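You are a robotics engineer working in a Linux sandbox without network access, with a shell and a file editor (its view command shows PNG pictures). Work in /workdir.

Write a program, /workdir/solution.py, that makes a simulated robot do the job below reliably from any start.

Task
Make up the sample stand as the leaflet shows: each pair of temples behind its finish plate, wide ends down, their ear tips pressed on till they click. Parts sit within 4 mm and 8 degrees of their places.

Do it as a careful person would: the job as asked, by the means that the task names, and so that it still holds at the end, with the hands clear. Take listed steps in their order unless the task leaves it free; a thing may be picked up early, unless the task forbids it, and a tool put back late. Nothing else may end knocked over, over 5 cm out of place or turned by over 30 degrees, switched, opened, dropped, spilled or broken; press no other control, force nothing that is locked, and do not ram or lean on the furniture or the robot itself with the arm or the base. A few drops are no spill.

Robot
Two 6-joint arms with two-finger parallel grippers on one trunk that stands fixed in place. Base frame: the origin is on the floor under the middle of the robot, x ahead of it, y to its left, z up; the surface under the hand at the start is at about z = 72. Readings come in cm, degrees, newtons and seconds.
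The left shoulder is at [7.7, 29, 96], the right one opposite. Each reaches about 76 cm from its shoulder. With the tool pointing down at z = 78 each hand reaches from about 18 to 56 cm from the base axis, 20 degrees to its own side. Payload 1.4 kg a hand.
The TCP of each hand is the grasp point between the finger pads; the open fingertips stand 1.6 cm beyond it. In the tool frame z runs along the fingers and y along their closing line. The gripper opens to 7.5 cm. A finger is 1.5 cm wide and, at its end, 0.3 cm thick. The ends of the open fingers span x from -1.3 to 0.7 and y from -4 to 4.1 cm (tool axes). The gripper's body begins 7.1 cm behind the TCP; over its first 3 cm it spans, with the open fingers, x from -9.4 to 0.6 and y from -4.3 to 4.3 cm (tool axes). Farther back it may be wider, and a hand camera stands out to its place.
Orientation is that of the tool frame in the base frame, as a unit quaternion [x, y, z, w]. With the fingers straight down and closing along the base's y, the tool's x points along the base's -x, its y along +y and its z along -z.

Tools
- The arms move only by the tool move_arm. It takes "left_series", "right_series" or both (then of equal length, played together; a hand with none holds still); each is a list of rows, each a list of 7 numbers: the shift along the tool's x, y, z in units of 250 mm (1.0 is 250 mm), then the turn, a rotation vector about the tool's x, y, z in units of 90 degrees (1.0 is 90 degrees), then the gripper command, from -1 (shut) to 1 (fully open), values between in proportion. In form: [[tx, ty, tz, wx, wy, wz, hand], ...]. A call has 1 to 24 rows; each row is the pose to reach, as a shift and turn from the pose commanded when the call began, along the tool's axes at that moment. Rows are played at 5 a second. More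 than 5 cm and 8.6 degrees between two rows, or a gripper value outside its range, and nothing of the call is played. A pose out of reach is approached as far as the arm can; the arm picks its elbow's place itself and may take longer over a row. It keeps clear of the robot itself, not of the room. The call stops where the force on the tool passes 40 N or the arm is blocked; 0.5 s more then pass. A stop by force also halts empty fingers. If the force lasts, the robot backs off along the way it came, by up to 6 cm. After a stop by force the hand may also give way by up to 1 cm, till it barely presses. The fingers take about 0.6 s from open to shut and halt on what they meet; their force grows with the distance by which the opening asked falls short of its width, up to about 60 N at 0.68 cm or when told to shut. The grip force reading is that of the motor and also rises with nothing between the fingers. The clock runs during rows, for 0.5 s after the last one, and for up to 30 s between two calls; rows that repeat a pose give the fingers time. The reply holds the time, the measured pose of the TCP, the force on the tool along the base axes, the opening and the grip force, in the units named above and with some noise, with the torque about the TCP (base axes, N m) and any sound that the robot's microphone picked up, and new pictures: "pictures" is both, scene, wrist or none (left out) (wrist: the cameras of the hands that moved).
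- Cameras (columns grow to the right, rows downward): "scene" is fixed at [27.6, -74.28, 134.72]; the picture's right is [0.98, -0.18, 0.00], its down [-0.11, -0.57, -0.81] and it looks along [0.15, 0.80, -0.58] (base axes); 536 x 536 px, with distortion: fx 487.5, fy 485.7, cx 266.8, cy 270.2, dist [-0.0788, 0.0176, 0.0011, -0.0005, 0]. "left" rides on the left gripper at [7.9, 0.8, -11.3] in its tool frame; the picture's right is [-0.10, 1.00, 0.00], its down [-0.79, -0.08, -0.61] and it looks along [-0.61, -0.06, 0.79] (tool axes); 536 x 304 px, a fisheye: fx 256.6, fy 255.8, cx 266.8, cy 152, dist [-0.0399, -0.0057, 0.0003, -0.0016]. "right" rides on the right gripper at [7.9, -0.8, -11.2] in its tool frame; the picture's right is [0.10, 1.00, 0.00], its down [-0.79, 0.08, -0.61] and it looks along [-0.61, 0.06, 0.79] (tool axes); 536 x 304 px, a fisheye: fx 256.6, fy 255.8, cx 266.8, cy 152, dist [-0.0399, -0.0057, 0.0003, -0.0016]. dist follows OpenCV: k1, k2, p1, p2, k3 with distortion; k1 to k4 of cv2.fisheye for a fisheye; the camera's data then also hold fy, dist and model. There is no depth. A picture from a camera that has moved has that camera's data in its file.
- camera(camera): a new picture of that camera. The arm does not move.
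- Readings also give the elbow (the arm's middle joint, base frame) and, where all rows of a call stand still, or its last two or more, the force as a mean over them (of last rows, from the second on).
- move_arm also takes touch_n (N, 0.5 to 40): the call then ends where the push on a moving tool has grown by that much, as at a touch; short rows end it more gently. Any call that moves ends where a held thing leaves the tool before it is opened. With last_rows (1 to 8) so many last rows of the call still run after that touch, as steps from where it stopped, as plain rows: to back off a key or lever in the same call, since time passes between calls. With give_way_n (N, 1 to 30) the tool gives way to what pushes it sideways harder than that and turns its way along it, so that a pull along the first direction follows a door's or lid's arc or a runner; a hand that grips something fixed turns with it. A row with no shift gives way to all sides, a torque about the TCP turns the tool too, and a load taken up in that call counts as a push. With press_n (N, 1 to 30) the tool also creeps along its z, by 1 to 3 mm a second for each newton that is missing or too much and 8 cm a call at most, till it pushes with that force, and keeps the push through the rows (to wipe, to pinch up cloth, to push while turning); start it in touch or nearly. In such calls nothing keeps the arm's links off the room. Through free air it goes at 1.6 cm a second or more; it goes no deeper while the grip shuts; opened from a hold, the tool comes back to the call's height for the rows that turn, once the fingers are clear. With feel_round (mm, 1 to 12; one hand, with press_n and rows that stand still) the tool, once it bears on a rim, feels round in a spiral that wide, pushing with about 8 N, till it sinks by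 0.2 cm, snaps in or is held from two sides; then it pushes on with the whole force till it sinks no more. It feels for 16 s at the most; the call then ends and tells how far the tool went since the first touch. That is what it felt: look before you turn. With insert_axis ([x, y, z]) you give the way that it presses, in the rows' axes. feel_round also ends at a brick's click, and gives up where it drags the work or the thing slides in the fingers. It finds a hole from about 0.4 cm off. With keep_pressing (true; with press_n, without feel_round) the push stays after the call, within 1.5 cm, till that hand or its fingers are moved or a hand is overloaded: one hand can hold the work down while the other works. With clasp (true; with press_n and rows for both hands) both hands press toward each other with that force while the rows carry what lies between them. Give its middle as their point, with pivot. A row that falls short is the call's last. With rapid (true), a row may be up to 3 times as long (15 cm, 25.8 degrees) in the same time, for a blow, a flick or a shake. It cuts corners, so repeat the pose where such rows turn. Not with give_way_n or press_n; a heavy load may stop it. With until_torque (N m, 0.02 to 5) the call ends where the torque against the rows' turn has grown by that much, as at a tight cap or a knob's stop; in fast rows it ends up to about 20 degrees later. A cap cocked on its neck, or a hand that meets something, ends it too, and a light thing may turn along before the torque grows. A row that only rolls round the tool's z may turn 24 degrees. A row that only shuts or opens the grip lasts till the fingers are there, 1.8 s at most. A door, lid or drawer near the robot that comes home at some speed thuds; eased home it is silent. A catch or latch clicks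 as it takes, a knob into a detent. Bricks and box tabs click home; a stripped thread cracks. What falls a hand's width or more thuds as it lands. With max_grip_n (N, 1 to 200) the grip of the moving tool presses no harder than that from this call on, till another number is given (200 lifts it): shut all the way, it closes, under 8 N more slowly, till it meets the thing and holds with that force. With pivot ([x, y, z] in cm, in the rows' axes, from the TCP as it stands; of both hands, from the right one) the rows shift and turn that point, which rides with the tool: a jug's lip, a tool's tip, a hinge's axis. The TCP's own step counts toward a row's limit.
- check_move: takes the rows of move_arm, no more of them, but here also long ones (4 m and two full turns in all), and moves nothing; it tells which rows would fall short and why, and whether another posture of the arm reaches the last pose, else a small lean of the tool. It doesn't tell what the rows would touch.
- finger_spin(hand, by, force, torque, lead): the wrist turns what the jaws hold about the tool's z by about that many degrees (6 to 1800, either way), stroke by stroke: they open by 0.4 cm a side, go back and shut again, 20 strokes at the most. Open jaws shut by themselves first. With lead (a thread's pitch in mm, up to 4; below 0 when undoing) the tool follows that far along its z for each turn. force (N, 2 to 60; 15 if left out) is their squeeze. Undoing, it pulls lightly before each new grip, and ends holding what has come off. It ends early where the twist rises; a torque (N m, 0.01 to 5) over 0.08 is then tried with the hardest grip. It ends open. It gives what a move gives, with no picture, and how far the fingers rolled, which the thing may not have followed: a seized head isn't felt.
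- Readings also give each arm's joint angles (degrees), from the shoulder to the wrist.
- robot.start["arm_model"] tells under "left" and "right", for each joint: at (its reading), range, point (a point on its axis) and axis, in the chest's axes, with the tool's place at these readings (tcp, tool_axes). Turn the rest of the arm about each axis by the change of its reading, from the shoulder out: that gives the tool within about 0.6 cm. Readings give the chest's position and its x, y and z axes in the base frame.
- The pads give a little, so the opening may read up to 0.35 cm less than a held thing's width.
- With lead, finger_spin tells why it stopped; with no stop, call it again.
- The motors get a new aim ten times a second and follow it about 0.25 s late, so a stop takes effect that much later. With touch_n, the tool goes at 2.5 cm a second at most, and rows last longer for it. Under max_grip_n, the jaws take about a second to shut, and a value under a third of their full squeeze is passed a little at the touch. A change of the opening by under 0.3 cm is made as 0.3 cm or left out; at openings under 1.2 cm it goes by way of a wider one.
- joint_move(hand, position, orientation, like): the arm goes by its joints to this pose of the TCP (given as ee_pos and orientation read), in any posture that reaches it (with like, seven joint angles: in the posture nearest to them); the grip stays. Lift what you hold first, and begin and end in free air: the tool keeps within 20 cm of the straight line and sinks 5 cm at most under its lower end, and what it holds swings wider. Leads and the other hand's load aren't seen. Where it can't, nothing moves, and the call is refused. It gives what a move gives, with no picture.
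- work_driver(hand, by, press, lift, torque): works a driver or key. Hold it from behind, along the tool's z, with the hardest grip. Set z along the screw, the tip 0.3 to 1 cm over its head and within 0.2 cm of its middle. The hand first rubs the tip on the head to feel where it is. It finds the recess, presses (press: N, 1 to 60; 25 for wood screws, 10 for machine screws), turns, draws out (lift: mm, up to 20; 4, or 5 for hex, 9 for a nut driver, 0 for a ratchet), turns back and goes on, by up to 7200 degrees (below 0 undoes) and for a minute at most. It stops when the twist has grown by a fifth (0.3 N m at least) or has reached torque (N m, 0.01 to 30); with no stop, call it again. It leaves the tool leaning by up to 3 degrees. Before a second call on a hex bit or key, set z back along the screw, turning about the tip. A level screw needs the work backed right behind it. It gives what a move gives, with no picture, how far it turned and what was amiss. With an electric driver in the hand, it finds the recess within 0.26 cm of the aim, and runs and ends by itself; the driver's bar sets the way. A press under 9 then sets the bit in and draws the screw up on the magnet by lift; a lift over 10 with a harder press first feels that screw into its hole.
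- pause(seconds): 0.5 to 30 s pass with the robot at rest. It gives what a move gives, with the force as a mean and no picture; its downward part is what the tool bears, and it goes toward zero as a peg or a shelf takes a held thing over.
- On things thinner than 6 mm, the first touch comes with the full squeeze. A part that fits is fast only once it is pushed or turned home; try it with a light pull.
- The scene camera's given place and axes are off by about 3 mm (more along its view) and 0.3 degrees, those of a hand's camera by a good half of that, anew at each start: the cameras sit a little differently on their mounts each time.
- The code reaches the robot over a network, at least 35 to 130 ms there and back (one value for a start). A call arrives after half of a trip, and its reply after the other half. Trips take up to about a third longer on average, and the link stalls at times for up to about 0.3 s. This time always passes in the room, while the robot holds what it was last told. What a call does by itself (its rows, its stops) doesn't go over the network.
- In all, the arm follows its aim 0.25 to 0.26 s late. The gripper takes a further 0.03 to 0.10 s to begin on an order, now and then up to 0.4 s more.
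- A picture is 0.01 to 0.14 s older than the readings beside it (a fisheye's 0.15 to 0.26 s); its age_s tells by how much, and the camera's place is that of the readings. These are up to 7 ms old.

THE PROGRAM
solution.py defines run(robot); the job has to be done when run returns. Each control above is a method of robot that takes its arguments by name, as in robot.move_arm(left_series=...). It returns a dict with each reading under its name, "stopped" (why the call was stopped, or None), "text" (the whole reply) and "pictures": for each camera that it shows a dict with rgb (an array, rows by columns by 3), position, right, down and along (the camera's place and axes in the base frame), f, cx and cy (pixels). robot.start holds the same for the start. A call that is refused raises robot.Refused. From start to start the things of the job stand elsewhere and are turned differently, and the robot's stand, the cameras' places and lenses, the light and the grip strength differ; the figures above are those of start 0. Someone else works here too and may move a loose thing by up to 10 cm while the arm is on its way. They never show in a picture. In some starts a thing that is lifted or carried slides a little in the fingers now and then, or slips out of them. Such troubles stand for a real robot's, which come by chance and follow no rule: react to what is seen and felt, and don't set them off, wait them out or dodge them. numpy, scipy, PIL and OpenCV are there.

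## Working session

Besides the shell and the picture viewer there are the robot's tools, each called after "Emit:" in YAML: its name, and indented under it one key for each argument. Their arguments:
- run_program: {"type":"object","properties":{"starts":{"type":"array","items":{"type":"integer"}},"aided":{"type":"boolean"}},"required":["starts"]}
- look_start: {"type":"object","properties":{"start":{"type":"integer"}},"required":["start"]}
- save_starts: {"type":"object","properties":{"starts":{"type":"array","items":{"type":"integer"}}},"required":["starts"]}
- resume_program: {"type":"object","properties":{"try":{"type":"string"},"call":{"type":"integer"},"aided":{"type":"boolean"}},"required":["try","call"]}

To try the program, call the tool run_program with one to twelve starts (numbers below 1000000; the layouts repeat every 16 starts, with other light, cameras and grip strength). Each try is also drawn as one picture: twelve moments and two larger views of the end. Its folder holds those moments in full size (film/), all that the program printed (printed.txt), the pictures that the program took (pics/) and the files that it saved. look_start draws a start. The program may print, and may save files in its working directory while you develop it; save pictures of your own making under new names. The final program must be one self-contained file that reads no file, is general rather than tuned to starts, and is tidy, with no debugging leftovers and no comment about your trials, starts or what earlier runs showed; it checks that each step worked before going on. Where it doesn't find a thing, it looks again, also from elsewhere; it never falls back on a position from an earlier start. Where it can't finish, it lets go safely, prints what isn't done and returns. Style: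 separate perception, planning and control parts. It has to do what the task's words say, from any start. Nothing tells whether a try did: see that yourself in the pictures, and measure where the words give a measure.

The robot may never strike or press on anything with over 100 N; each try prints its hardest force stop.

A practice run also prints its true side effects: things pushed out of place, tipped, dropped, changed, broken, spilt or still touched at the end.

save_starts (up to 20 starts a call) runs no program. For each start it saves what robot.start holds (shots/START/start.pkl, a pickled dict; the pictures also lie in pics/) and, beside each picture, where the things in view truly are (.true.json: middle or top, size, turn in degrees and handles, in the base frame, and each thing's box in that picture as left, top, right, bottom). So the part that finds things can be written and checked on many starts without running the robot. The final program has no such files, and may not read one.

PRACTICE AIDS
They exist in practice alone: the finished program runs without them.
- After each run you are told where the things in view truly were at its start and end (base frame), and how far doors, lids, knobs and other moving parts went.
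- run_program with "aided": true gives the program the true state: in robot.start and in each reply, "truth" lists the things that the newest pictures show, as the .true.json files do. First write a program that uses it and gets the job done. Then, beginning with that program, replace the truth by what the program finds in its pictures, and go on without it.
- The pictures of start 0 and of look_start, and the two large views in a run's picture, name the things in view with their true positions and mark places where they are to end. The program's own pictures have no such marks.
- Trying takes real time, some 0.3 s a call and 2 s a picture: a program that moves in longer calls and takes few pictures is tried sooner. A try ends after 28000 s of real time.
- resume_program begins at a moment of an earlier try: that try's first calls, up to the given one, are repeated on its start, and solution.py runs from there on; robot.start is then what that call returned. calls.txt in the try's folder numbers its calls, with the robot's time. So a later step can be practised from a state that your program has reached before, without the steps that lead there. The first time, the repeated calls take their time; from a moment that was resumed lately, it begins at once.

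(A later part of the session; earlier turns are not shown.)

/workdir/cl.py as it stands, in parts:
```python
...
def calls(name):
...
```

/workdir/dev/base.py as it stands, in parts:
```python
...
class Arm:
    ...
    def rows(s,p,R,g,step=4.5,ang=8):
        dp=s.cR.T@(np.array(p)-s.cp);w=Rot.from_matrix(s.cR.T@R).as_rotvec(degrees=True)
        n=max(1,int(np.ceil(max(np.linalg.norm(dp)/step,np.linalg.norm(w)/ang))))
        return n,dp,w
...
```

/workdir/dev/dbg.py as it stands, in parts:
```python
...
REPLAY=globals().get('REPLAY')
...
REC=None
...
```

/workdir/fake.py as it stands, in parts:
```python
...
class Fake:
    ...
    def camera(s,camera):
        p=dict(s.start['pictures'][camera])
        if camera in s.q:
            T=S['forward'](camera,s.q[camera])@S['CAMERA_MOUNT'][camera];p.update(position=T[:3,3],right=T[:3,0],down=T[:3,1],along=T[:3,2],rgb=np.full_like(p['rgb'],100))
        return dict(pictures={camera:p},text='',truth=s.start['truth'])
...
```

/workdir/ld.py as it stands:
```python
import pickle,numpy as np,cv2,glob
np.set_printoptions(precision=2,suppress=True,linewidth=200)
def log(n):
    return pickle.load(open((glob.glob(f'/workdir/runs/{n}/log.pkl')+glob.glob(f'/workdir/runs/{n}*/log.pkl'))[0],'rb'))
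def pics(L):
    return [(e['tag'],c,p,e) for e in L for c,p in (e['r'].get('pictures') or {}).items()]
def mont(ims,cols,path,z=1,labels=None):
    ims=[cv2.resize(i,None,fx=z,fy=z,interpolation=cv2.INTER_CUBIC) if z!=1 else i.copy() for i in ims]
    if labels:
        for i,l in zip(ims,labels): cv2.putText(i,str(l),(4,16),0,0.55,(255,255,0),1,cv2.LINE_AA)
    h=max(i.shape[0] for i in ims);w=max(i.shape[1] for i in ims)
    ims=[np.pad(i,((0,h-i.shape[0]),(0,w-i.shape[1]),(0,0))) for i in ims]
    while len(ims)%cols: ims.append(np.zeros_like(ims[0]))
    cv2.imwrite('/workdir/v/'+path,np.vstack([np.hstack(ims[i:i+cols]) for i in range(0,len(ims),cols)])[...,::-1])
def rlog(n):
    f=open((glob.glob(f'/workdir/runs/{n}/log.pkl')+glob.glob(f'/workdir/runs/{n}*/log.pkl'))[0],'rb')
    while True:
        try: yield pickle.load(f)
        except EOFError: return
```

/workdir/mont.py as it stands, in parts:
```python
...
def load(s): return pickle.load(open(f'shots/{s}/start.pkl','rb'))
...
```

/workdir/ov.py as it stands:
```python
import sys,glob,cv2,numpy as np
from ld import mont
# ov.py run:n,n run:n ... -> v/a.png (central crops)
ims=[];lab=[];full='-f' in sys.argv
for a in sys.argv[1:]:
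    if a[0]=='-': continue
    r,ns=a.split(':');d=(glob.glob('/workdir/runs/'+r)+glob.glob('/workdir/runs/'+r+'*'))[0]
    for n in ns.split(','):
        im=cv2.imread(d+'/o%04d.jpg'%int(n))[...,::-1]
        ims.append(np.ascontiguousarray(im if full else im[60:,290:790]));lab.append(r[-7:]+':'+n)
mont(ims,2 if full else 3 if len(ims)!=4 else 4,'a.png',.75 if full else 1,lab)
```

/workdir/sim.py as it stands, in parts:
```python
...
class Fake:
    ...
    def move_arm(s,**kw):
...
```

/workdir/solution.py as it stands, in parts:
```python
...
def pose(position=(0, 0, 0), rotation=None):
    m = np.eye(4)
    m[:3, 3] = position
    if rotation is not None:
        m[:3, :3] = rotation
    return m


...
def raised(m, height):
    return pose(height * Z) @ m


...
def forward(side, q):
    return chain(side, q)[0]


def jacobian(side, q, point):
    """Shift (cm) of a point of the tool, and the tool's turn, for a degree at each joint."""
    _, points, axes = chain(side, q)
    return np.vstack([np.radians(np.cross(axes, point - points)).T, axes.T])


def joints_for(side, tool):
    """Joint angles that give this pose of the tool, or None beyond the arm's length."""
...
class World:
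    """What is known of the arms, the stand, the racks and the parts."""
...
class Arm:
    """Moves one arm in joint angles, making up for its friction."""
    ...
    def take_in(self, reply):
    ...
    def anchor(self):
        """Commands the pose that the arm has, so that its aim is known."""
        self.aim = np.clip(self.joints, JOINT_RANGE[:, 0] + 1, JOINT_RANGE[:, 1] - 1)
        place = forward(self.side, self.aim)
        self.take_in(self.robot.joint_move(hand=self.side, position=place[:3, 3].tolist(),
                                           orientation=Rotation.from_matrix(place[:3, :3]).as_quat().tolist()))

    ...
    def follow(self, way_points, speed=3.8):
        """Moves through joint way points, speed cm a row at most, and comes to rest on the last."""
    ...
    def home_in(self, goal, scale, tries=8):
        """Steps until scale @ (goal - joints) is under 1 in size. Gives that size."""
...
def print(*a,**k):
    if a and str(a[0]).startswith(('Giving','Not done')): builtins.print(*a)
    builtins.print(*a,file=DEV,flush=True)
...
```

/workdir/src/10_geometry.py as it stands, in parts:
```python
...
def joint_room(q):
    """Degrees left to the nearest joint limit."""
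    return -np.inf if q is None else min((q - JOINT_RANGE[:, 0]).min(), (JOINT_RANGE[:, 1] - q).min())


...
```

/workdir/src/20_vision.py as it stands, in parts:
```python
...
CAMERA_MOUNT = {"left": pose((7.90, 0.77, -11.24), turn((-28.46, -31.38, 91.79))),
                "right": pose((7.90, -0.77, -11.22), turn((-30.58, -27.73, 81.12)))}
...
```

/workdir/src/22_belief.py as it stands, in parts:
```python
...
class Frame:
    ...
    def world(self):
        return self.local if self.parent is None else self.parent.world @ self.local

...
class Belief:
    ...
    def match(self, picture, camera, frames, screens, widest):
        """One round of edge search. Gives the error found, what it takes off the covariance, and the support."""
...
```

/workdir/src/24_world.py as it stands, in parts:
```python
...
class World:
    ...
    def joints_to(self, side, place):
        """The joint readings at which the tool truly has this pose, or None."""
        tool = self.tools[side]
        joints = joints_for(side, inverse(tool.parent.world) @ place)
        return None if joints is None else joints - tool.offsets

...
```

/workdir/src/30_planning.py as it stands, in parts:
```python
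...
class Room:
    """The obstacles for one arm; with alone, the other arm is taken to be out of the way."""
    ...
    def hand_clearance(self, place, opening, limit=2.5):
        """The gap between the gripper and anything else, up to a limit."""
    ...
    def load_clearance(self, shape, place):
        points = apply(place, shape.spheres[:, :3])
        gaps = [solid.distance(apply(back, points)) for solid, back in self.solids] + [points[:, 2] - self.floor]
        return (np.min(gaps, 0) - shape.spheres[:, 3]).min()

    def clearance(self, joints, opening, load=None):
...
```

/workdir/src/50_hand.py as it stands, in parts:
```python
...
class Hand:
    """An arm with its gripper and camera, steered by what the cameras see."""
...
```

View /workdir/v/a.png

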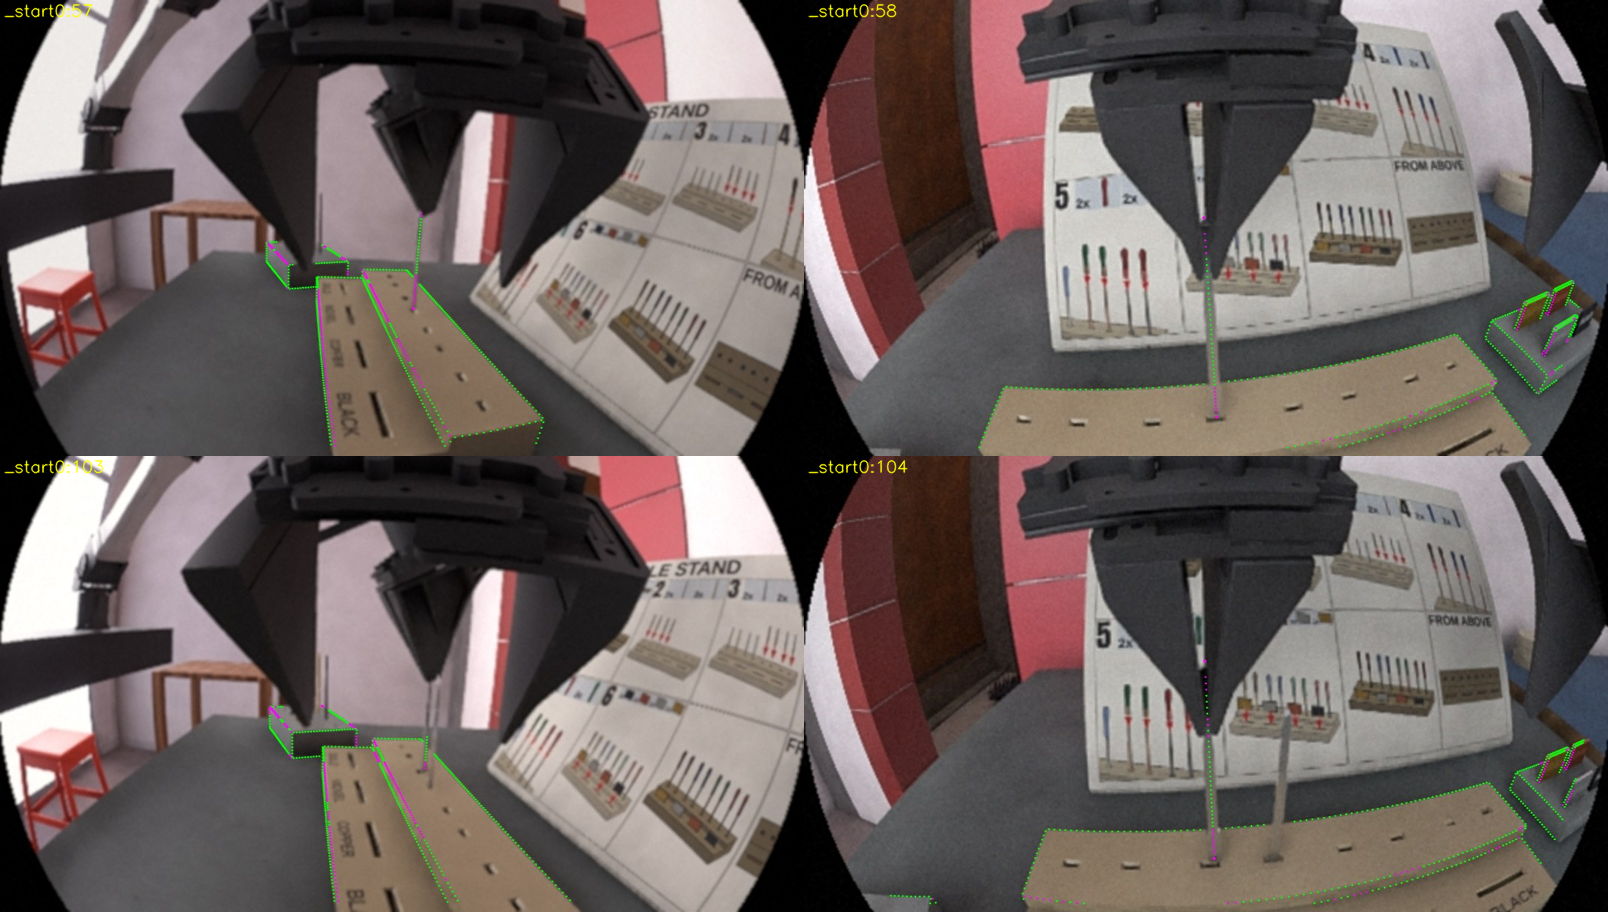

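```bash
cd /workdir && cat > dev/e10.py <<'EOF'
np.set_printoptions(precision=2,suppress=True,linewidth=200)
def run(robot):
    W=World();A=Arm(robot,W,'left');A.opening=0;A.anchor()
    T0=forward('left',A.joints)
    def show(tag):
        r=robot.camera(camera='left')
        for t in r['truth']:
            if ('nickel temple' in t['name'] and t['centre'][1]<15) or t['name']=='sample stand': print('  ',tag,t['name'],t['centre'],t.get('tilt'),t.get('foot_top_z'),t.get('turn'))
    def go(T):
        q=joints_for('left',T);A.follow([q],1.0);A.home_in(q,jacobian('left',q,T[:3,3]-8*Z)/np.array([[.06,.06,.15,2,2,2]]).T,5)
    for off in ((.3,0),(-.35,0),(0,.35),(.3,-.3)):
        go(pose((*off,0))@T0);show('hover %s'%(off,))
        R=forward('left',A.aim)[:3,:3]
        r=robot.move_arm(left_series=[[0,0,0,0,0,0,-1]]*2,press_n=5,feel_round=5,insert_axis=(R.T@-Z).tolist())
        print(r['text'][:700] if off==(.3,0) else (r['stopped'],r['text'][:250]),r['clock']);A.take_in(r);print('moved',(forward('left',A.joints)-T0)[:3,3]);show('after')
        A.anchor();T=forward('left',A.joints);A.follow([joints_for('left',raised(T,h)) for h in (1,2,T0[2,3]-T[2,3]+.6)],1)
EOF
cat src/*.py dev/e10.py > solution.py; sed -n 90,104p runs/020_start0/calls.txt | cut -c1-100
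```

```text
90 129.0 s camera
91 130.8 s move_arm
92 130.9 s camera
93 131.2 s camera
94 133.1 s move_arm
95 133.2 s camera
96 133.4 s camera
97 134.7 s move_arm
98 135.9 s move_arm
99 136.1 s camera
100 136.3 s camera
101 138.2 s move_arm
102 140.0 s move_arm
103 140.1 s camera
104 140.3 s camera
```

Emit:
resume_program:
  try: "020_start0"
  call: 100
  aided: true

```text
start 0: the program ran to its end; ended at 250 s after 38 calls; force stops 0; side effects: ts temple is still touched; picture: runs/021_start0/film.png
truly, at the start (base frame, cm): sample stand middle [53.5, 2.6, 73.9], turned -85.0 degrees; gold finish plate middle [60.9, -21.5, 74.8], turned -84.0 degrees; gold temple middle [45.3, 30.0, 78.4], turned -67.0 degrees; gold temple middle [42.9, 25.5, 78.4], turned -67.0 degrees; nickel finish plate middle [56.9, -21.9, 74.8], turned -84.0 degrees; nickel temple middle [40.7, 31.5, 78.4], turned -67.0 degrees; nickel temple middle [47.8, 24.1, 78.4], turned -67.0 degrees; copper finish plate middle [61.4, -26.9, 74.8], turned -84.0 degrees; copper temple middle [44.1, 22.5, 78.4], turned -67.0 degrees; copper temple middle [44.1, 32.9, 78.4], turned -67.0 degrees; black finish plate middle [57.5, -27.3, 74.8], turned -84.0 degrees; black temple middle [46.6, 27.1, 78.4], turned -67.0 degrees; black temple middle [42.0, 28.6, 78.4], turned -67.0 degrees; brown ear tip middle [35.4, -23.6, 76.0], turned -56.0 degrees; brown ear tip middle [40.5, -24.0, 76.0], turned -56.0 degrees; blue ear tip middle [36.9, -18.7, 76.0], turned -56.0 degrees
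truly, at the end (base frame, cm): sample stand middle [53.5, 2.6, 73.9], turned -85.0 degrees; gold finish plate middle [60.9, -21.5, 74.8], turned -84.0 degrees; gold temple middle [45.3, 30.0, 78.4], turned -67.0 degrees; gold temple middle [42.9, 25.5, 78.4], turned -67.0 degrees; nickel finish plate middle [56.9, -21.9, 74.8], turned -84.0 degrees; nickel temple middle [56.5, 7.7, 81.6], turned -86.0 degrees; nickel temple middle [55.8, 4.8, 79.2], turned -85.0 degrees; copper finish plate middle [61.4, -26.9, 74.8], turned -84.0 degrees; copper temple middle [44.1, 22.5, 78.4], turned -67.0 degrees; copper temple middle [44.1, 32.9, 78.4], turned -67.0 degrees; black finish plate middle [57.5, -27.3, 74.8], turned -84.0 degrees; black temple middle [46.6, 27.1, 78.4], turned -67.0 degrees; black temple middle [42.0, 28.6, 78.4], turned -67.0 degrees; brown ear tip middle [35.4, -23.6, 76.0], turned -56.0 degrees; brown ear tip middle [40.5, -24.0, 76.0], turned -56.0 degrees; blue ear tip middle [36.9, -18.7, 76.0], turned -56.0 degrees
ent: [0.02, -0.04, 0.0]
right_grip_width: 7.5
right_grip_force: 0.1
right_joint angles: [17.8, 38.7, 0.0, 88.2, 25.3, 53.7, -50.9]
right_elbow: [23.6, -24.29, 116.61]
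left joints allow a turn 163.4
moved [ 0.2   0.24 -0.52]
   after sample stand [53.5, 2.6, 73.9] 0 [72.0, 75.8] None
   after nickel temple [56.2, 7.9, 80.9] 8 [75.8, 86.1] None
   after nickel temple [55.8, 4.8, 79.2] 1 [74.0, 84.4] None
   hover (-0.35, 0) sample stand [53.5, 2.6, 73.9] 0 [72.0, 75.8] None
   hover (-0.35, 0) nickel temple [55.1, 8.0, 81.4] 1 [76.2, 86.6] None
   hover (-0.35, 0) nickel temple [55.8, 4.8, 79.2] 1 [74.0, 84.4] None
(None, 'clock: 195.4\nleft_ee_pos: [55.2, 7.61, 83.66]\nleft_orientation: [-0.004, 0.96, -0.006, 0.28]\nleft_wrist_force: [-13.0, 5.1, 8.4]\nleft_mean force: [-2.43, 0.44, 7.15]\nleft_moment: [0.05, 0.31, 0.07]\nleft_grip_width: 0.21\nleft_grip_force: 60.5\nleft_joi') 195.4
moved [ 0.33  0.38 -2.36]
   after sample stand [53.5, 2.6, 73.9] 0 [72.0, 75.8] None
   after nickel temple [55.7, 8.1, 79.2] 1 [74.0, 84.4] None
   after nickel temple [55.8, 4.8, 79.2] 1 [74.0, 84.4] None
   hover (0, 0.35) sample stand [53.5, 2.6, 73.9] 0 [72.0, 75.8] None
   hover (0, 0.35) nickel temple [55.5, 8.5, 81.3] 0 [76.1, 86.5] None
   hover (0, 0.35) nickel temple [55.8, 4.8, 79.2] 1 [74.0, 84.4] None
(None, 'clock: 218.3\nleft_ee_pos: [55.02, 8.05, 85.43]\nleft_orientation: [-0.02, 0.94, -0.024, 0.34]\nleft_wrist_force: [-7.3, 3.1, 6.6]\nleft_mean force: [0.64, -0.46, 6.82]\nleft_moment: [-0.05, -0.07, 0.1]\nleft_grip_width: 0.21\nleft_grip_force: 60.2\nleft_joi') 218.3
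moved [ 0.14  0.82 -0.59]
   after sample stand [53.5, 2.6, 73.9] 0 [72.0, 75.8] None
   after nickel temple [56.2, 8.4, 80.9] 9 [75.8, 86.1] None
   after nickel temple [55.8, 4.8, 79.2] 1 [74.0, 84.4] None
   hover (0.3, -0.3) sample stand [53.5, 2.6, 73.9] 0 [72.0, 75.8] None
   hover (0.3, -0.3) nickel temple [55.8, 7.7, 81.5] 0 [76.3, 86.7] None
   hover (0.3, -0.3) nickel temple [55.8, 4.8, 79.2] 1 [74.0, 84.4] None
(None, 'clock: 246.8\nleft_ee_pos: [55.68, 7.31, 85.47]\nleft_orientation: [-0.005, 0.948, -0.026, 0.319]\nleft_wrist_force: [-10.2, 2.9, 7.3]\nleft_mean force: [-0.59, -0.32, 6.82]\nleft_moment: [-0.03, 0.12, 0.07]\nleft_grip_width: 0.21\nleft_grip_force: 59.3\nlef') 246.8
moved [ 0.8   0.08 -0.55]
   after sample stand [53.5, 2.6, 73.9] 0 [72.0, 75.8] None
   after nickel temple [56.6, 7.6, 81.0] 6 [75.8, 86.2] None
   after nickel temple [55.8, 4.8, 79.2] 1 [74.0, 84.4] None
```

```bash
cd /workdir
for s in 21 22 2; do echo == $s; grep -n -B3 -A1 "no free way\|not where" runs/020_start$s/dev.txt | cut -c1-150 | head -40; done
```

```text
== 21
31-  48 l sta 0.51/363 tem 0.82/38 pla 0.56/30 | mv [-0.1  1.2  0.7] 0.82/38 T-e [-0.47 -0.2  -0.04] tilt 2(2) z 77.5
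32-[48 79s] picked w 0.20 off [ 0.03  0.   -0.18] [-0.44  1.34 -0.37]
33-[48 79s] PLACE nickel temple stand [-2.   2.6  2. ] nickel
34:Trying again: the left hand has no free way
35-[53 91s] PLACE nickel temple stand [-2.   2.6  2. ] nickel
--
56-  122 l sta 0.76/139 pla 0.47/47 | mv [-2.7  2.5 -6.7] 0.48/38 T-e [ 0.19 -0.42  0.65] tilt 0(1) z 77.7
57-  124 r sta 0.58/473 tem 0.46/202 | mv [ 0.2 -0.  -0.2] 0.45/32 T-e [-0.1  -0.44  0.46] tilt 0(2) z 77.9
58-  125 l sta 0.09/109 pla 0.13/44 | mv [0. 0. 0.] 0.57/37 T-e [-0.18 -0.38  0.31] tilt 0(2) z 77.9
59:Trying again: the stand is not where it was
60-  131 l tem 0.75/154 ear 0.53/172 pla 0.41/160 | mv [ 2.4 -0.   7.9]  
--
174-  396 r sta 0.56/370 tem 0.53/155 | mv [ 7.6  5.3 13.2] 0.58/31 T-e [-0.31 -0.22 -0.07] tilt 1(2) z 77.1
175-  397 l sta 0.70/172 pla 0.53/59 | mv [ 0.1  0.2 -0.1] 0.47/38 T-e [-0.34 -0.23 -0.11] tilt 1(2) z 77.1
176-  407 r sta 0.09/353 tem 0.10/156 | mv [0. 0. 0.] 0.01/31 T-e [-0.31 -0.14 -0.01] tilt 1(1) z 76.4
177:Trying again: the stand is not where it was
178-  413 l tem 0.76/154 ear 0.54/172 pla 0.40/158 | mv [1.1 3.1 5.6]  
== 22
25-  33 l sta 0.59/430 tem 0.84/35 ear 0.48/33 pla 0.51/64 | mv [-0.  -0.4  0.6] 0.82/36 T-e [-0.01  0.31 -0.04] tilt 2(4) z 77.2
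26-[33 54s] picked w 0.08 off [-0.11  0.03 -0.06] [-0.01  0.09  0.65]
27-[33 54s] PLACE gold temple stand [-12.4   2.6   2. ] gold
28:Trying again: the left hand has no free way
29-[38 64s] PLACE gold temple stand [-12.4   2.6   2. ] gold
--
81-Trying again: the gold temple did not go in
82-[183 219s] PLACE gold temple stand [-12.4   2.6   2. ] gold
83-  185 l sta 0.10/37 ear 0.02/13 pla 0.05/95 | mv [0. 0. 0.] 0.87/37 T-e [-1.67  1.28 -2.48] tilt 2(1) z 76.4
84:Trying again: the plate rack is not where it was
85-  191 l sta 0.32/343 tem 0.14/188 ear 0.06/152 | mv [  3.7   5.9 -16.5]  
--
90-  196 l pla 0.05/89 | mv [ 7.9 -2.6  9.1] 0.89/37 T-e [-1.06 -0.63  1.35] tilt 4(3) z 80.6
91-  198 r sta 0.56/376 tem 0.48/91 ear 0.78/58 pla 0.53/55 | mv [ 0.2 -3.2 -0.7] 0.91/34 T-e [-0.51 -1.    0.33] tilt 4(3) z 80.6
92-  199 l pla 0.04/91 | mv [0. 0. 0.] 0.89/35 T-e [-0.48 -1.03  0.38] tilt 4(3) z 80.6
93:Trying again: the plate rack is not where it was
94-  205 l sta 0.59/356 tem 0.25/191 ear 0.38/153 | mv [-11.3 -14.8  -3.1]  
95-[205 257s] locate left plate rack True [ 50.93 -18.71 -92.02]
96-[205 257s] PLACE gold temple stand [-12.4   2.6   2. ] gold
97-  207 l sta 0.01/39 ear 0.03/16 pla 0.11/95 | mv [0. 0. 0.] 0.88/35 T-e [1.59 0.66 1.31] tilt 4(0) z 79.3
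98:Trying again: the plate rack is not where it was
99-  213 l sta 0.62/356 tem 0.60/189 ear 0.70/152 | mv [-4.5  8.9  1.4]  
== 2
```

```bash
cd /workdir && python ov.py 020_start21:122,124,125,407 020_start22:185,199 -f; sed -n 168,176p runs/020_start21/dev.txt | cut -c1-150; python cl.py 020_start21 394 407 | cut -c1-170
cat > t12.py <<'EOF'
import sys,builtins
src=''.join(open(f).read() for f in sorted(__import__('glob').glob('/workdir/src/*.py')))
exec(src);REPLAY=('/workdir/runs/%s/log.pkl'%sys.argv[1],int(sys.argv[2]));exec(open('/workdir/dev/dbg.py').read())
import os;os.makedirs('/tmp/o',exist_ok=True);os.chdir('/tmp/o')
_wt=Hand.way_to
def wt(h,q):
    r=_wt(h,q);room=Room(h.world,h.side);o=h.tool.opening
    builtins.print(REC.n,h.side,'way',r is not None,'start %.2f goal %.2f alone %.2f'%(room.clearance(h.arm.joints,o,h.load),room.clearance(q,o,h.load),Room(h.world,h.side,alone=True).clearance(q,o,h.load)),h.arm.joints,q)
    if r is None and h.load:
        builtins.print([ '%.2f/%.2f'%(room.hand_clearance(T,o),room.load_clearance(h.load.shape,T@h.load.local)) for z in range(0,12) for T in [raised(h.tool.world,z)]],[joint_room(h.world.joints_to(h.side,raised(h.tool.world,z))) for z in (3,6,10)])
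    return r
Hand.way_to=wt
class R:
    class Refused(Exception): pass
    def __getattr__(s,n): sys.exit()
run(R())
EOF
python t12.py 020_start21 50 | tail -4; python t12.py 020_start22 35 | tail -4
```

```text
  387 r sta 0.19/416 tem 0.45/126 | mv [-0.1 -0.   0.2] 0.51/31 T-e [-0.67 -0.19  0.04] tilt 1(1) z 76.0
  388 l sta 0.69/175 pla 0.50/41 | mv [ 0.1 -0.1  0.7] 0.50/38 T-e [-0.67 -0.19 -0.01] tilt 1(1) z 76.0
   entry [0.11 0.31 2.01] limit 1.8
Trying again: the nickel temple did not go in
[392 506s] PLACE nickel temple stand [-5.2  2.6  2. ] nickel
  394 l sta 0.70/173 pla 0.53/59 | mv [-0.3 -0.3 -1.1] 0.48/39 T-e [-0.53 -0.15  0.04] tilt 1(2) z 77.1
  396 r sta 0.56/370 tem 0.53/155 | mv [ 7.6  5.3 13.2] 0.58/31 T-e [-0.31 -0.22 -0.07] tilt 1(2) z 77.1
  397 l sta 0.70/172 pla 0.53/59 | mv [ 0.1  0.2 -0.1] 0.47/38 T-e [-0.34 -0.23 -0.11] tilt 1(2) z 77.1
  407 r sta 0.09/353 tem 0.10/156 | mv [0. 0. 0.] 0.01/31 T-e [-0.31 -0.14 -0.01] tilt 1(1) z 76.4
394 l pic
395 r  5 want [ -0.14  -3.65   9.86 -12.94  -0.5    0.29] got [ -0.07  -2.75   8.8  -12.37  -0.22   0.23] miss [ 0.07  0.9  -1.07  0.56  0.29 -0.06] 
396 r pic
397 l pic
398 l  5 want [-0.24 -0.03  2.8  -4.54  0.23 -0.37] got [-0.09  0.01  2.92 -4.19 -0.02 -0.09] miss [ 0.15  0.04  0.12  0.36 -0.25  0.28] 
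399 l  3 want [-0.28 -0.   -0.   -0.44 -0.    0.  ] got [-0.42 -0.03  0.28 -0.31  0.01  0.09] miss [-0.14 -0.03  0.28  0.13  0.01  0.09] 
400 l  3 want [-0.   -0.    0.   -0.4  -0.36  0.  ] got [-0.    0.02 -0.09 -0.01 -0.5  -0.09] miss [-0.    0.02 -0.09  0.39 -0.14 -0.09] 
401 l  3 want [ 0.   -0.    0.   -0.33  0.1   0.  ] got [ 0.03  0.   -0.01 -0.19  0.02  0.07] miss [ 0.03  0.   -0.01  0.13 -0.08  0.07] 
402 l  6 want [ 0.   -0.    0.   -0.    0.44  0.65] got [-0.08  0.02 -0.03  0.    0.59  0.7 ] miss [-0.08  0.02 -0.03  0.    0.15  0.05] 
403 l  3 want [-0.   -0.    0.   -0.   -0.34 -0.  ] got [-0.07 -0.01 -0.14  0.02 -0.3  -0.07] miss [-0.07 -0.01 -0.14  0.02  0.04 -0.07] 
404 l  6 want [ 0.    0.   -0.   -0.   -0.66 -1.07] got [ 0.01  0.05 -0.45  0.18 -0.69 -1.01] miss [ 0.01  0.05 -0.45  0.18 -0.03  0.06] 
405 l  3 want [ 0.   -0.    0.29  0.    0.07 -0.  ] got [ 0.   -0.04  0.03 -0.01  0.01 -0.  ] miss [ 0.   -0.04 -0.26 -0.01 -0.06 -0.  ] 
406 l  3 want [ 0.   -0.    0.3  -0.    0.06  0.  ] got [ 0.07 -0.01  0.09 -0.01 -0.   -0.01] miss [ 0.07 -0.01 -0.21 -0.01 -0.06 -0.01] 
407 r pic
  File "<string>", line 1377, in step
  File "<string>", line 1342, in play
  File "<string>", line 26, in f
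AssertionError: (28, 'move_arm', 'camera')
  File "<string>", line 1377, in step
  File "<string>", line 1342, in play
  File "<string>", line 26, in f
AssertionError: (27, 'move_arm', 'camera')Traceback (most recent call last):
  File "/workdir/t12.py", line 16, in <module>
    run(R())
    ~~~^^^^^
  File "<string>", line 109, in run
  File "<string>", line 1785, in run
  File "<string>", line 1774, in make_up
  File "<string>", line 1733, in persist
  File "<string>", line 1751, in fill
  File "<string>", line 56, in new
  File "<string>", line 1512, in pick
  File "<string>", line 1484, in settle
  File "<string>", line 1390, in home_in
  File "<string>", line 1377, in step
  File "<string>", line 1342, in play
  File "<string>", line 26, in f
AssertionError: (28, 'move_arm', 'camera')
Traceback (most recent call last):
  File "/workdir/t12.py", line 16, in <module>
    run(R())
    ~~~^^^^^
  File "<string>", line 109, in run
  File "<string>", line 1785, in run
  File "<string>", line 1774, in make_up
  File "<string>", line 1733, in persist
  File "<string>", line 1751, in fill
  File "<string>", line 56, in new
  File "<string>", line 1512, in pick
  File "<string>", line 1484, in settle
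  File "<string>", line 1390, in home_in
  File "<string>", line 1377, in step
  File "<string>", line 1342, in play
  File "<string>", line 26, in f
AssertionError: (27, 'move_arm', 'camera')
```

View /workdir/v/a.png

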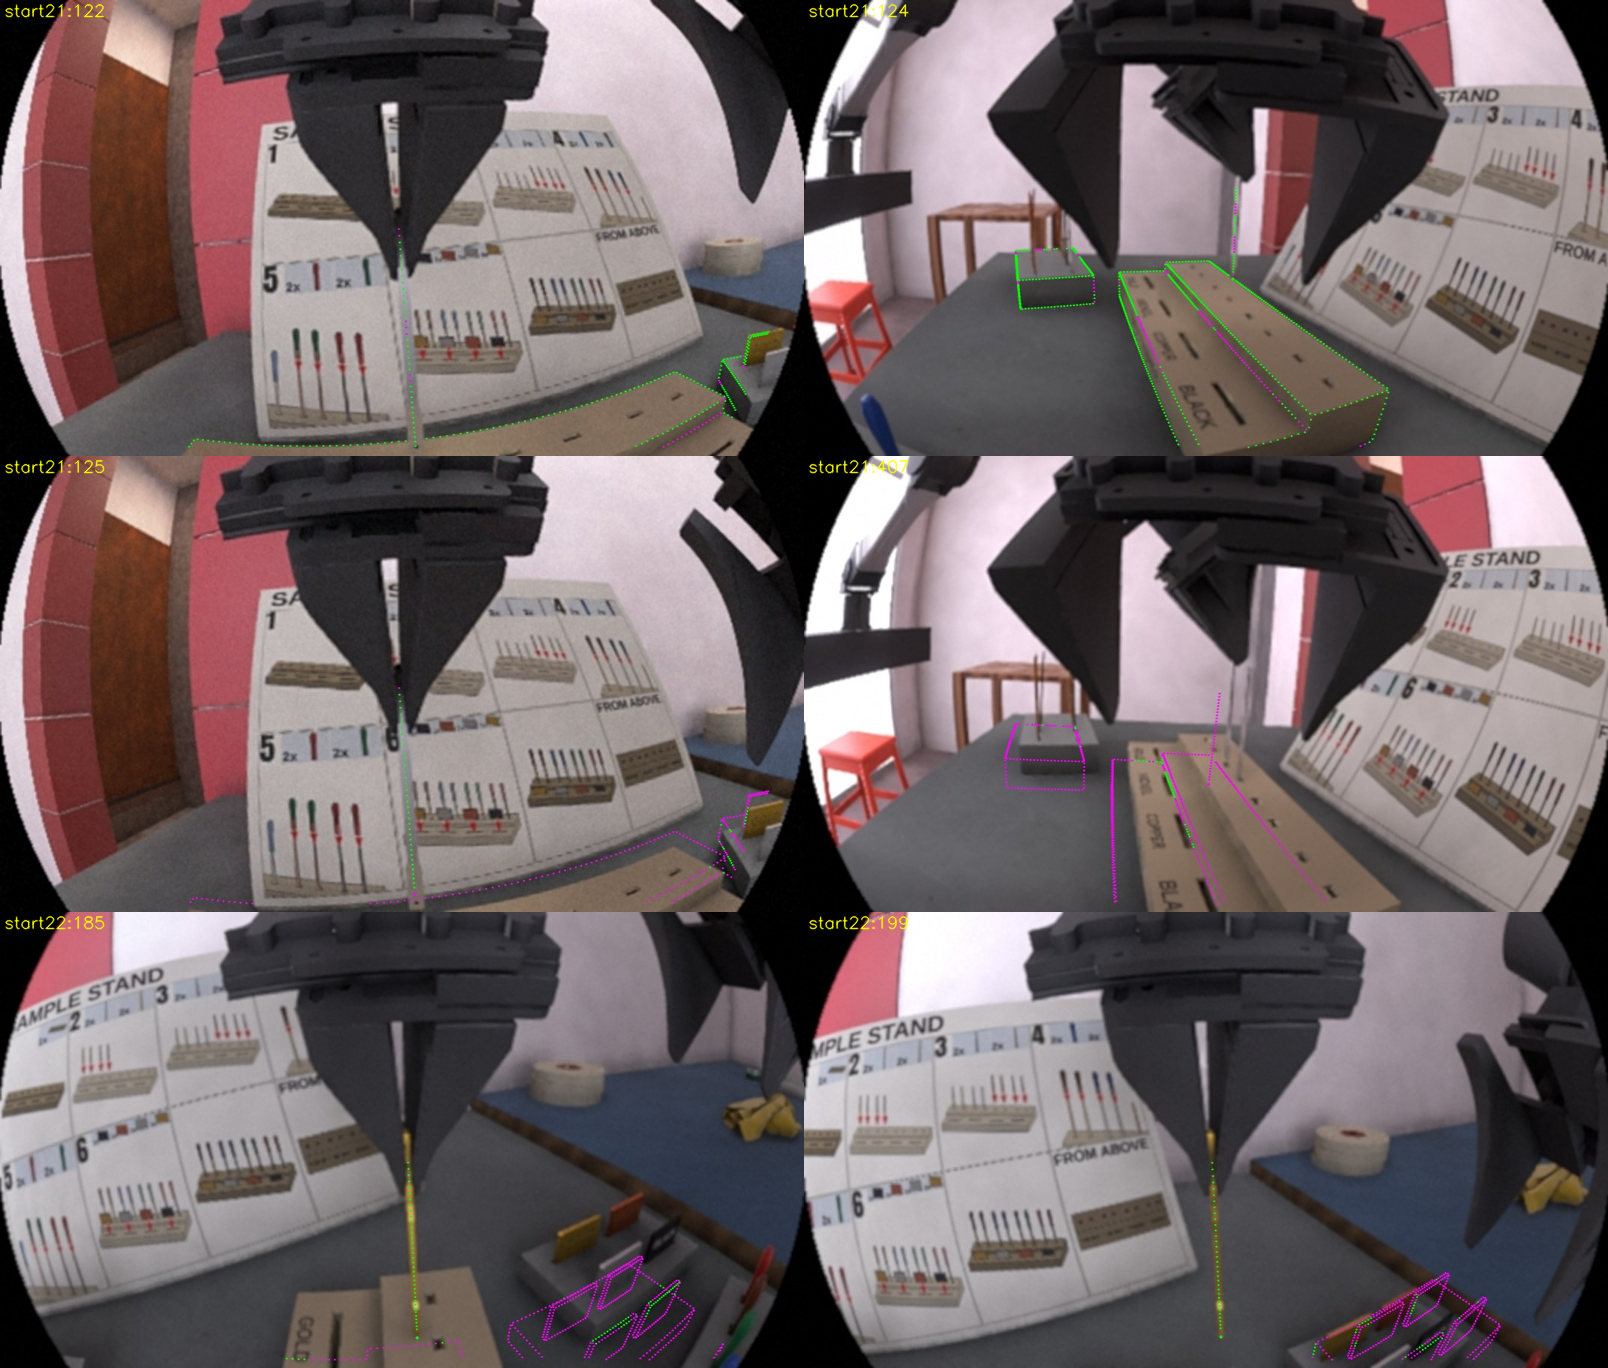

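```bash
cd /workdir && cat > t13.py <<'EOF'
from cl import *
name,side=sys.argv[1:3];a,b=map(int,sys.argv[3:5]);n=-1;ims=[]
for e in rlog(name):
    if e['call']=='event': continue
    n+=1;r=e['r']
    if a<=n<=b:
        if e['call']=='camera':
            p=r['pictures'].get(side)
            if p: print(n,'pic',np.array(p['position']),np.array(p['along']).round(3),p.get('age_s'),r.get('clock'),[k for k in r if k!='pictures']);ims.append(np.asarray(p['rgb'])[::-1,::-1])
        else: print(n,e['call'],list(e['kw'])[0],len(list(e['kw'].values())[0]),r['clock'],r[side+'_joint angles'],r['stopped'])
mont(ims,2,'a.png')
EOF
python t13.py 020_start21 left 117 125; python t13.py 020_start21 right 385 407 | grep -v left_series;  python t13.py 020_start21 right 395 407 | head -4; sed -n 390,398p runs/020_start21/calls.txt
```

```text
117 move_arm left_series 7 168.9 [27.4, 63.5, 0.0, 40.3, 29.0, 116.9, 26.4] None
118 joint_move hand 4 169.7 [27.5, 63.5, 0.0, 40.3, 29.0, 116.9, 26.4] None
119 move_arm right_series 7 171.7 [27.5, 63.5, 0.0, 40.3, 29.0, 116.9, 26.4] None
120 joint_move hand 5 172.6 [27.5, 63.5, 0.0, 40.3, 29.0, 116.9, 26.4] None
121 move_arm left_series 5 174.2 [27.7, 62.2, 0.0, 48.3, 22.3, 116.9, 24.9] None
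122 pic [52.43  3.91 87.55] [1.   0.08 0.01] 0.215 None ['stopped', 'text', 'taken', 'truth']
123 move_arm right_series 5 176.1 [27.7, 62.2, 0.0, 47.4, 22.4, 116.9, 24.9] None
125 pic [52.5   3.86 87.67] [1.   0.08 0.02] 0.214 None ['stopped', 'text', 'taken', 'truth']
387 pic [ 59.19 -20.34  86.86] [ 0.14  0.98 -0.12] 0.17 None ['stopped', 'text', 'taken', 'truth']
390 joint_move hand 4 503.0 [15.4, 66.8, 0.0, 37.7, 49.0, 51.1, -55.1] None
391 move_arm right_series 7 505.0 [15.4, 68.9, 0.0, 24.1, 60.9, 51.0, -55.2] None
392 joint_move hand 5 505.9 [15.4, 71.8, 0.0, 26.3, 62.6, 51.0, -55.1] None
395 move_arm right_series 5 509.6 [15.3, 68.2, 0.0, 34.8, 49.3, 50.8, -54.9] None
396 pic [ 59.73 -20.18  86.94] [ 0.14  0.98 -0.1 ] 0.173 None ['stopped', 'text', 'taken', 'truth']
407 pic [ 59.94 -20.15  87.35] [ 0.14  0.98 -0.1 ] 0.187 None ['stopped', 'text', 'taken', 'truth']
395 move_arm right_series 5 509.6 [15.3, 68.2, 0.0, 34.8, 49.3, 50.8, -54.9] None
396 pic [ 59.73 -20.18  86.94] [ 0.14  0.98 -0.1 ] 0.173 None ['stopped', 'text', 'taken', 'truth']
398 move_arm left_series 5 511.7 [15.3, 68.0, 0.0, 34.5, 49.1, 50.8, -54.9] None
399 move_arm left_series 3 512.9 [15.3, 67.9, 0.0, 34.6, 49.1, 50.8, -54.9] None
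390 503.0 s joint_move
391 505.0 s move_arm
392 505.9 s joint_move
393 507.5 s move_arm
394 507.6 s camera
395 509.6 s move_arm
396 509.8 s camera
397 510.0 s camera
398 511.7 s move_arm
```

```bash
cd /workdir && cat > t14.py <<'EOF'
from cl import *
exec(open('/workdir/src/20_vision.py').read())
import re
for name in sys.argv[1:]:
    mv={}
    for l in open(glob.glob('runs/'+name+'/dev.txt')[0]):
        m=re.match(r'  (\d+) [lr] .*mv \[(.*?)\]',l)
        if m: mv[int(m[1])]=np.linalg.norm(np.array(m[2].split(),float))
    last={};rows={};out=[]
    for n,h,q0,A,q1,r in calls(name):
        if A is not None: last[h]=q1;rows[h]=(n,len(A),np.abs(q1-q0).max());continue
        if h in rows and rows[h][0]==n-1 and n in mv:
            p=r['pictures'][h];d=np.array(p['position'])-(forward(h,last[h])@CAMERA_MOUNT[h])[:3,3]
            out.append((np.linalg.norm(d)*10,mv[n],*rows[h],last[h][2]))
    out=np.array(out);print(name,len(out),'pct',np.percentile(out[:,0],[10,50,75,90,97]));print(out[np.argsort(-out[:,0])[:9]])
EOF
python t14.py 020_start21 020_start0
```

```text
020_start21 90 pct [0.23 0.42 0.54 0.67 0.91]
[[   3.63    7.64  121.      5.      8.     48.31]
 [   1.24    2.03 1009.      5.      6.79   48.83]
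 [   1.03    6.62  414.     16.     79.41   66.01]
 [   0.85   16.13  395.      5.     12.37   34.82]
 [   0.8     3.21   13.      9.     40.38   46.19]
 [   0.79    2.49   56.     21.     58.09   56.81]
 [   0.77    4.61  351.     22.     60.57   36.58]
 [   0.74    2.35  877.      5.      8.31   49.37]
 [   0.67    0.47  537.      8.      7.46   44.  ]]
020_start0 63 pct [0.21 0.34 0.42 0.48 0.63]
[[  1.73   4.75 307.    19.   103.59  45.1 ]
 [  0.64   2.91  32.    22.    58.68  89.  ]
 [  0.63   0.62 523.     5.     8.1   79.28]
 [  0.6    3.5    5.     7.    21.82  66.41]
 [  0.52   0.59 164.     7.     7.39 124.03]
 [  0.51   0.85 291.     5.     2.97 149.43]
 [  0.49   0.24 475.     5.     2.31  47.4 ]
 [  0.46   1.47 248.     5.     4.08  82.55]
 [  0.45   0.54 233.     8.     7.56  64.1 ]]
```

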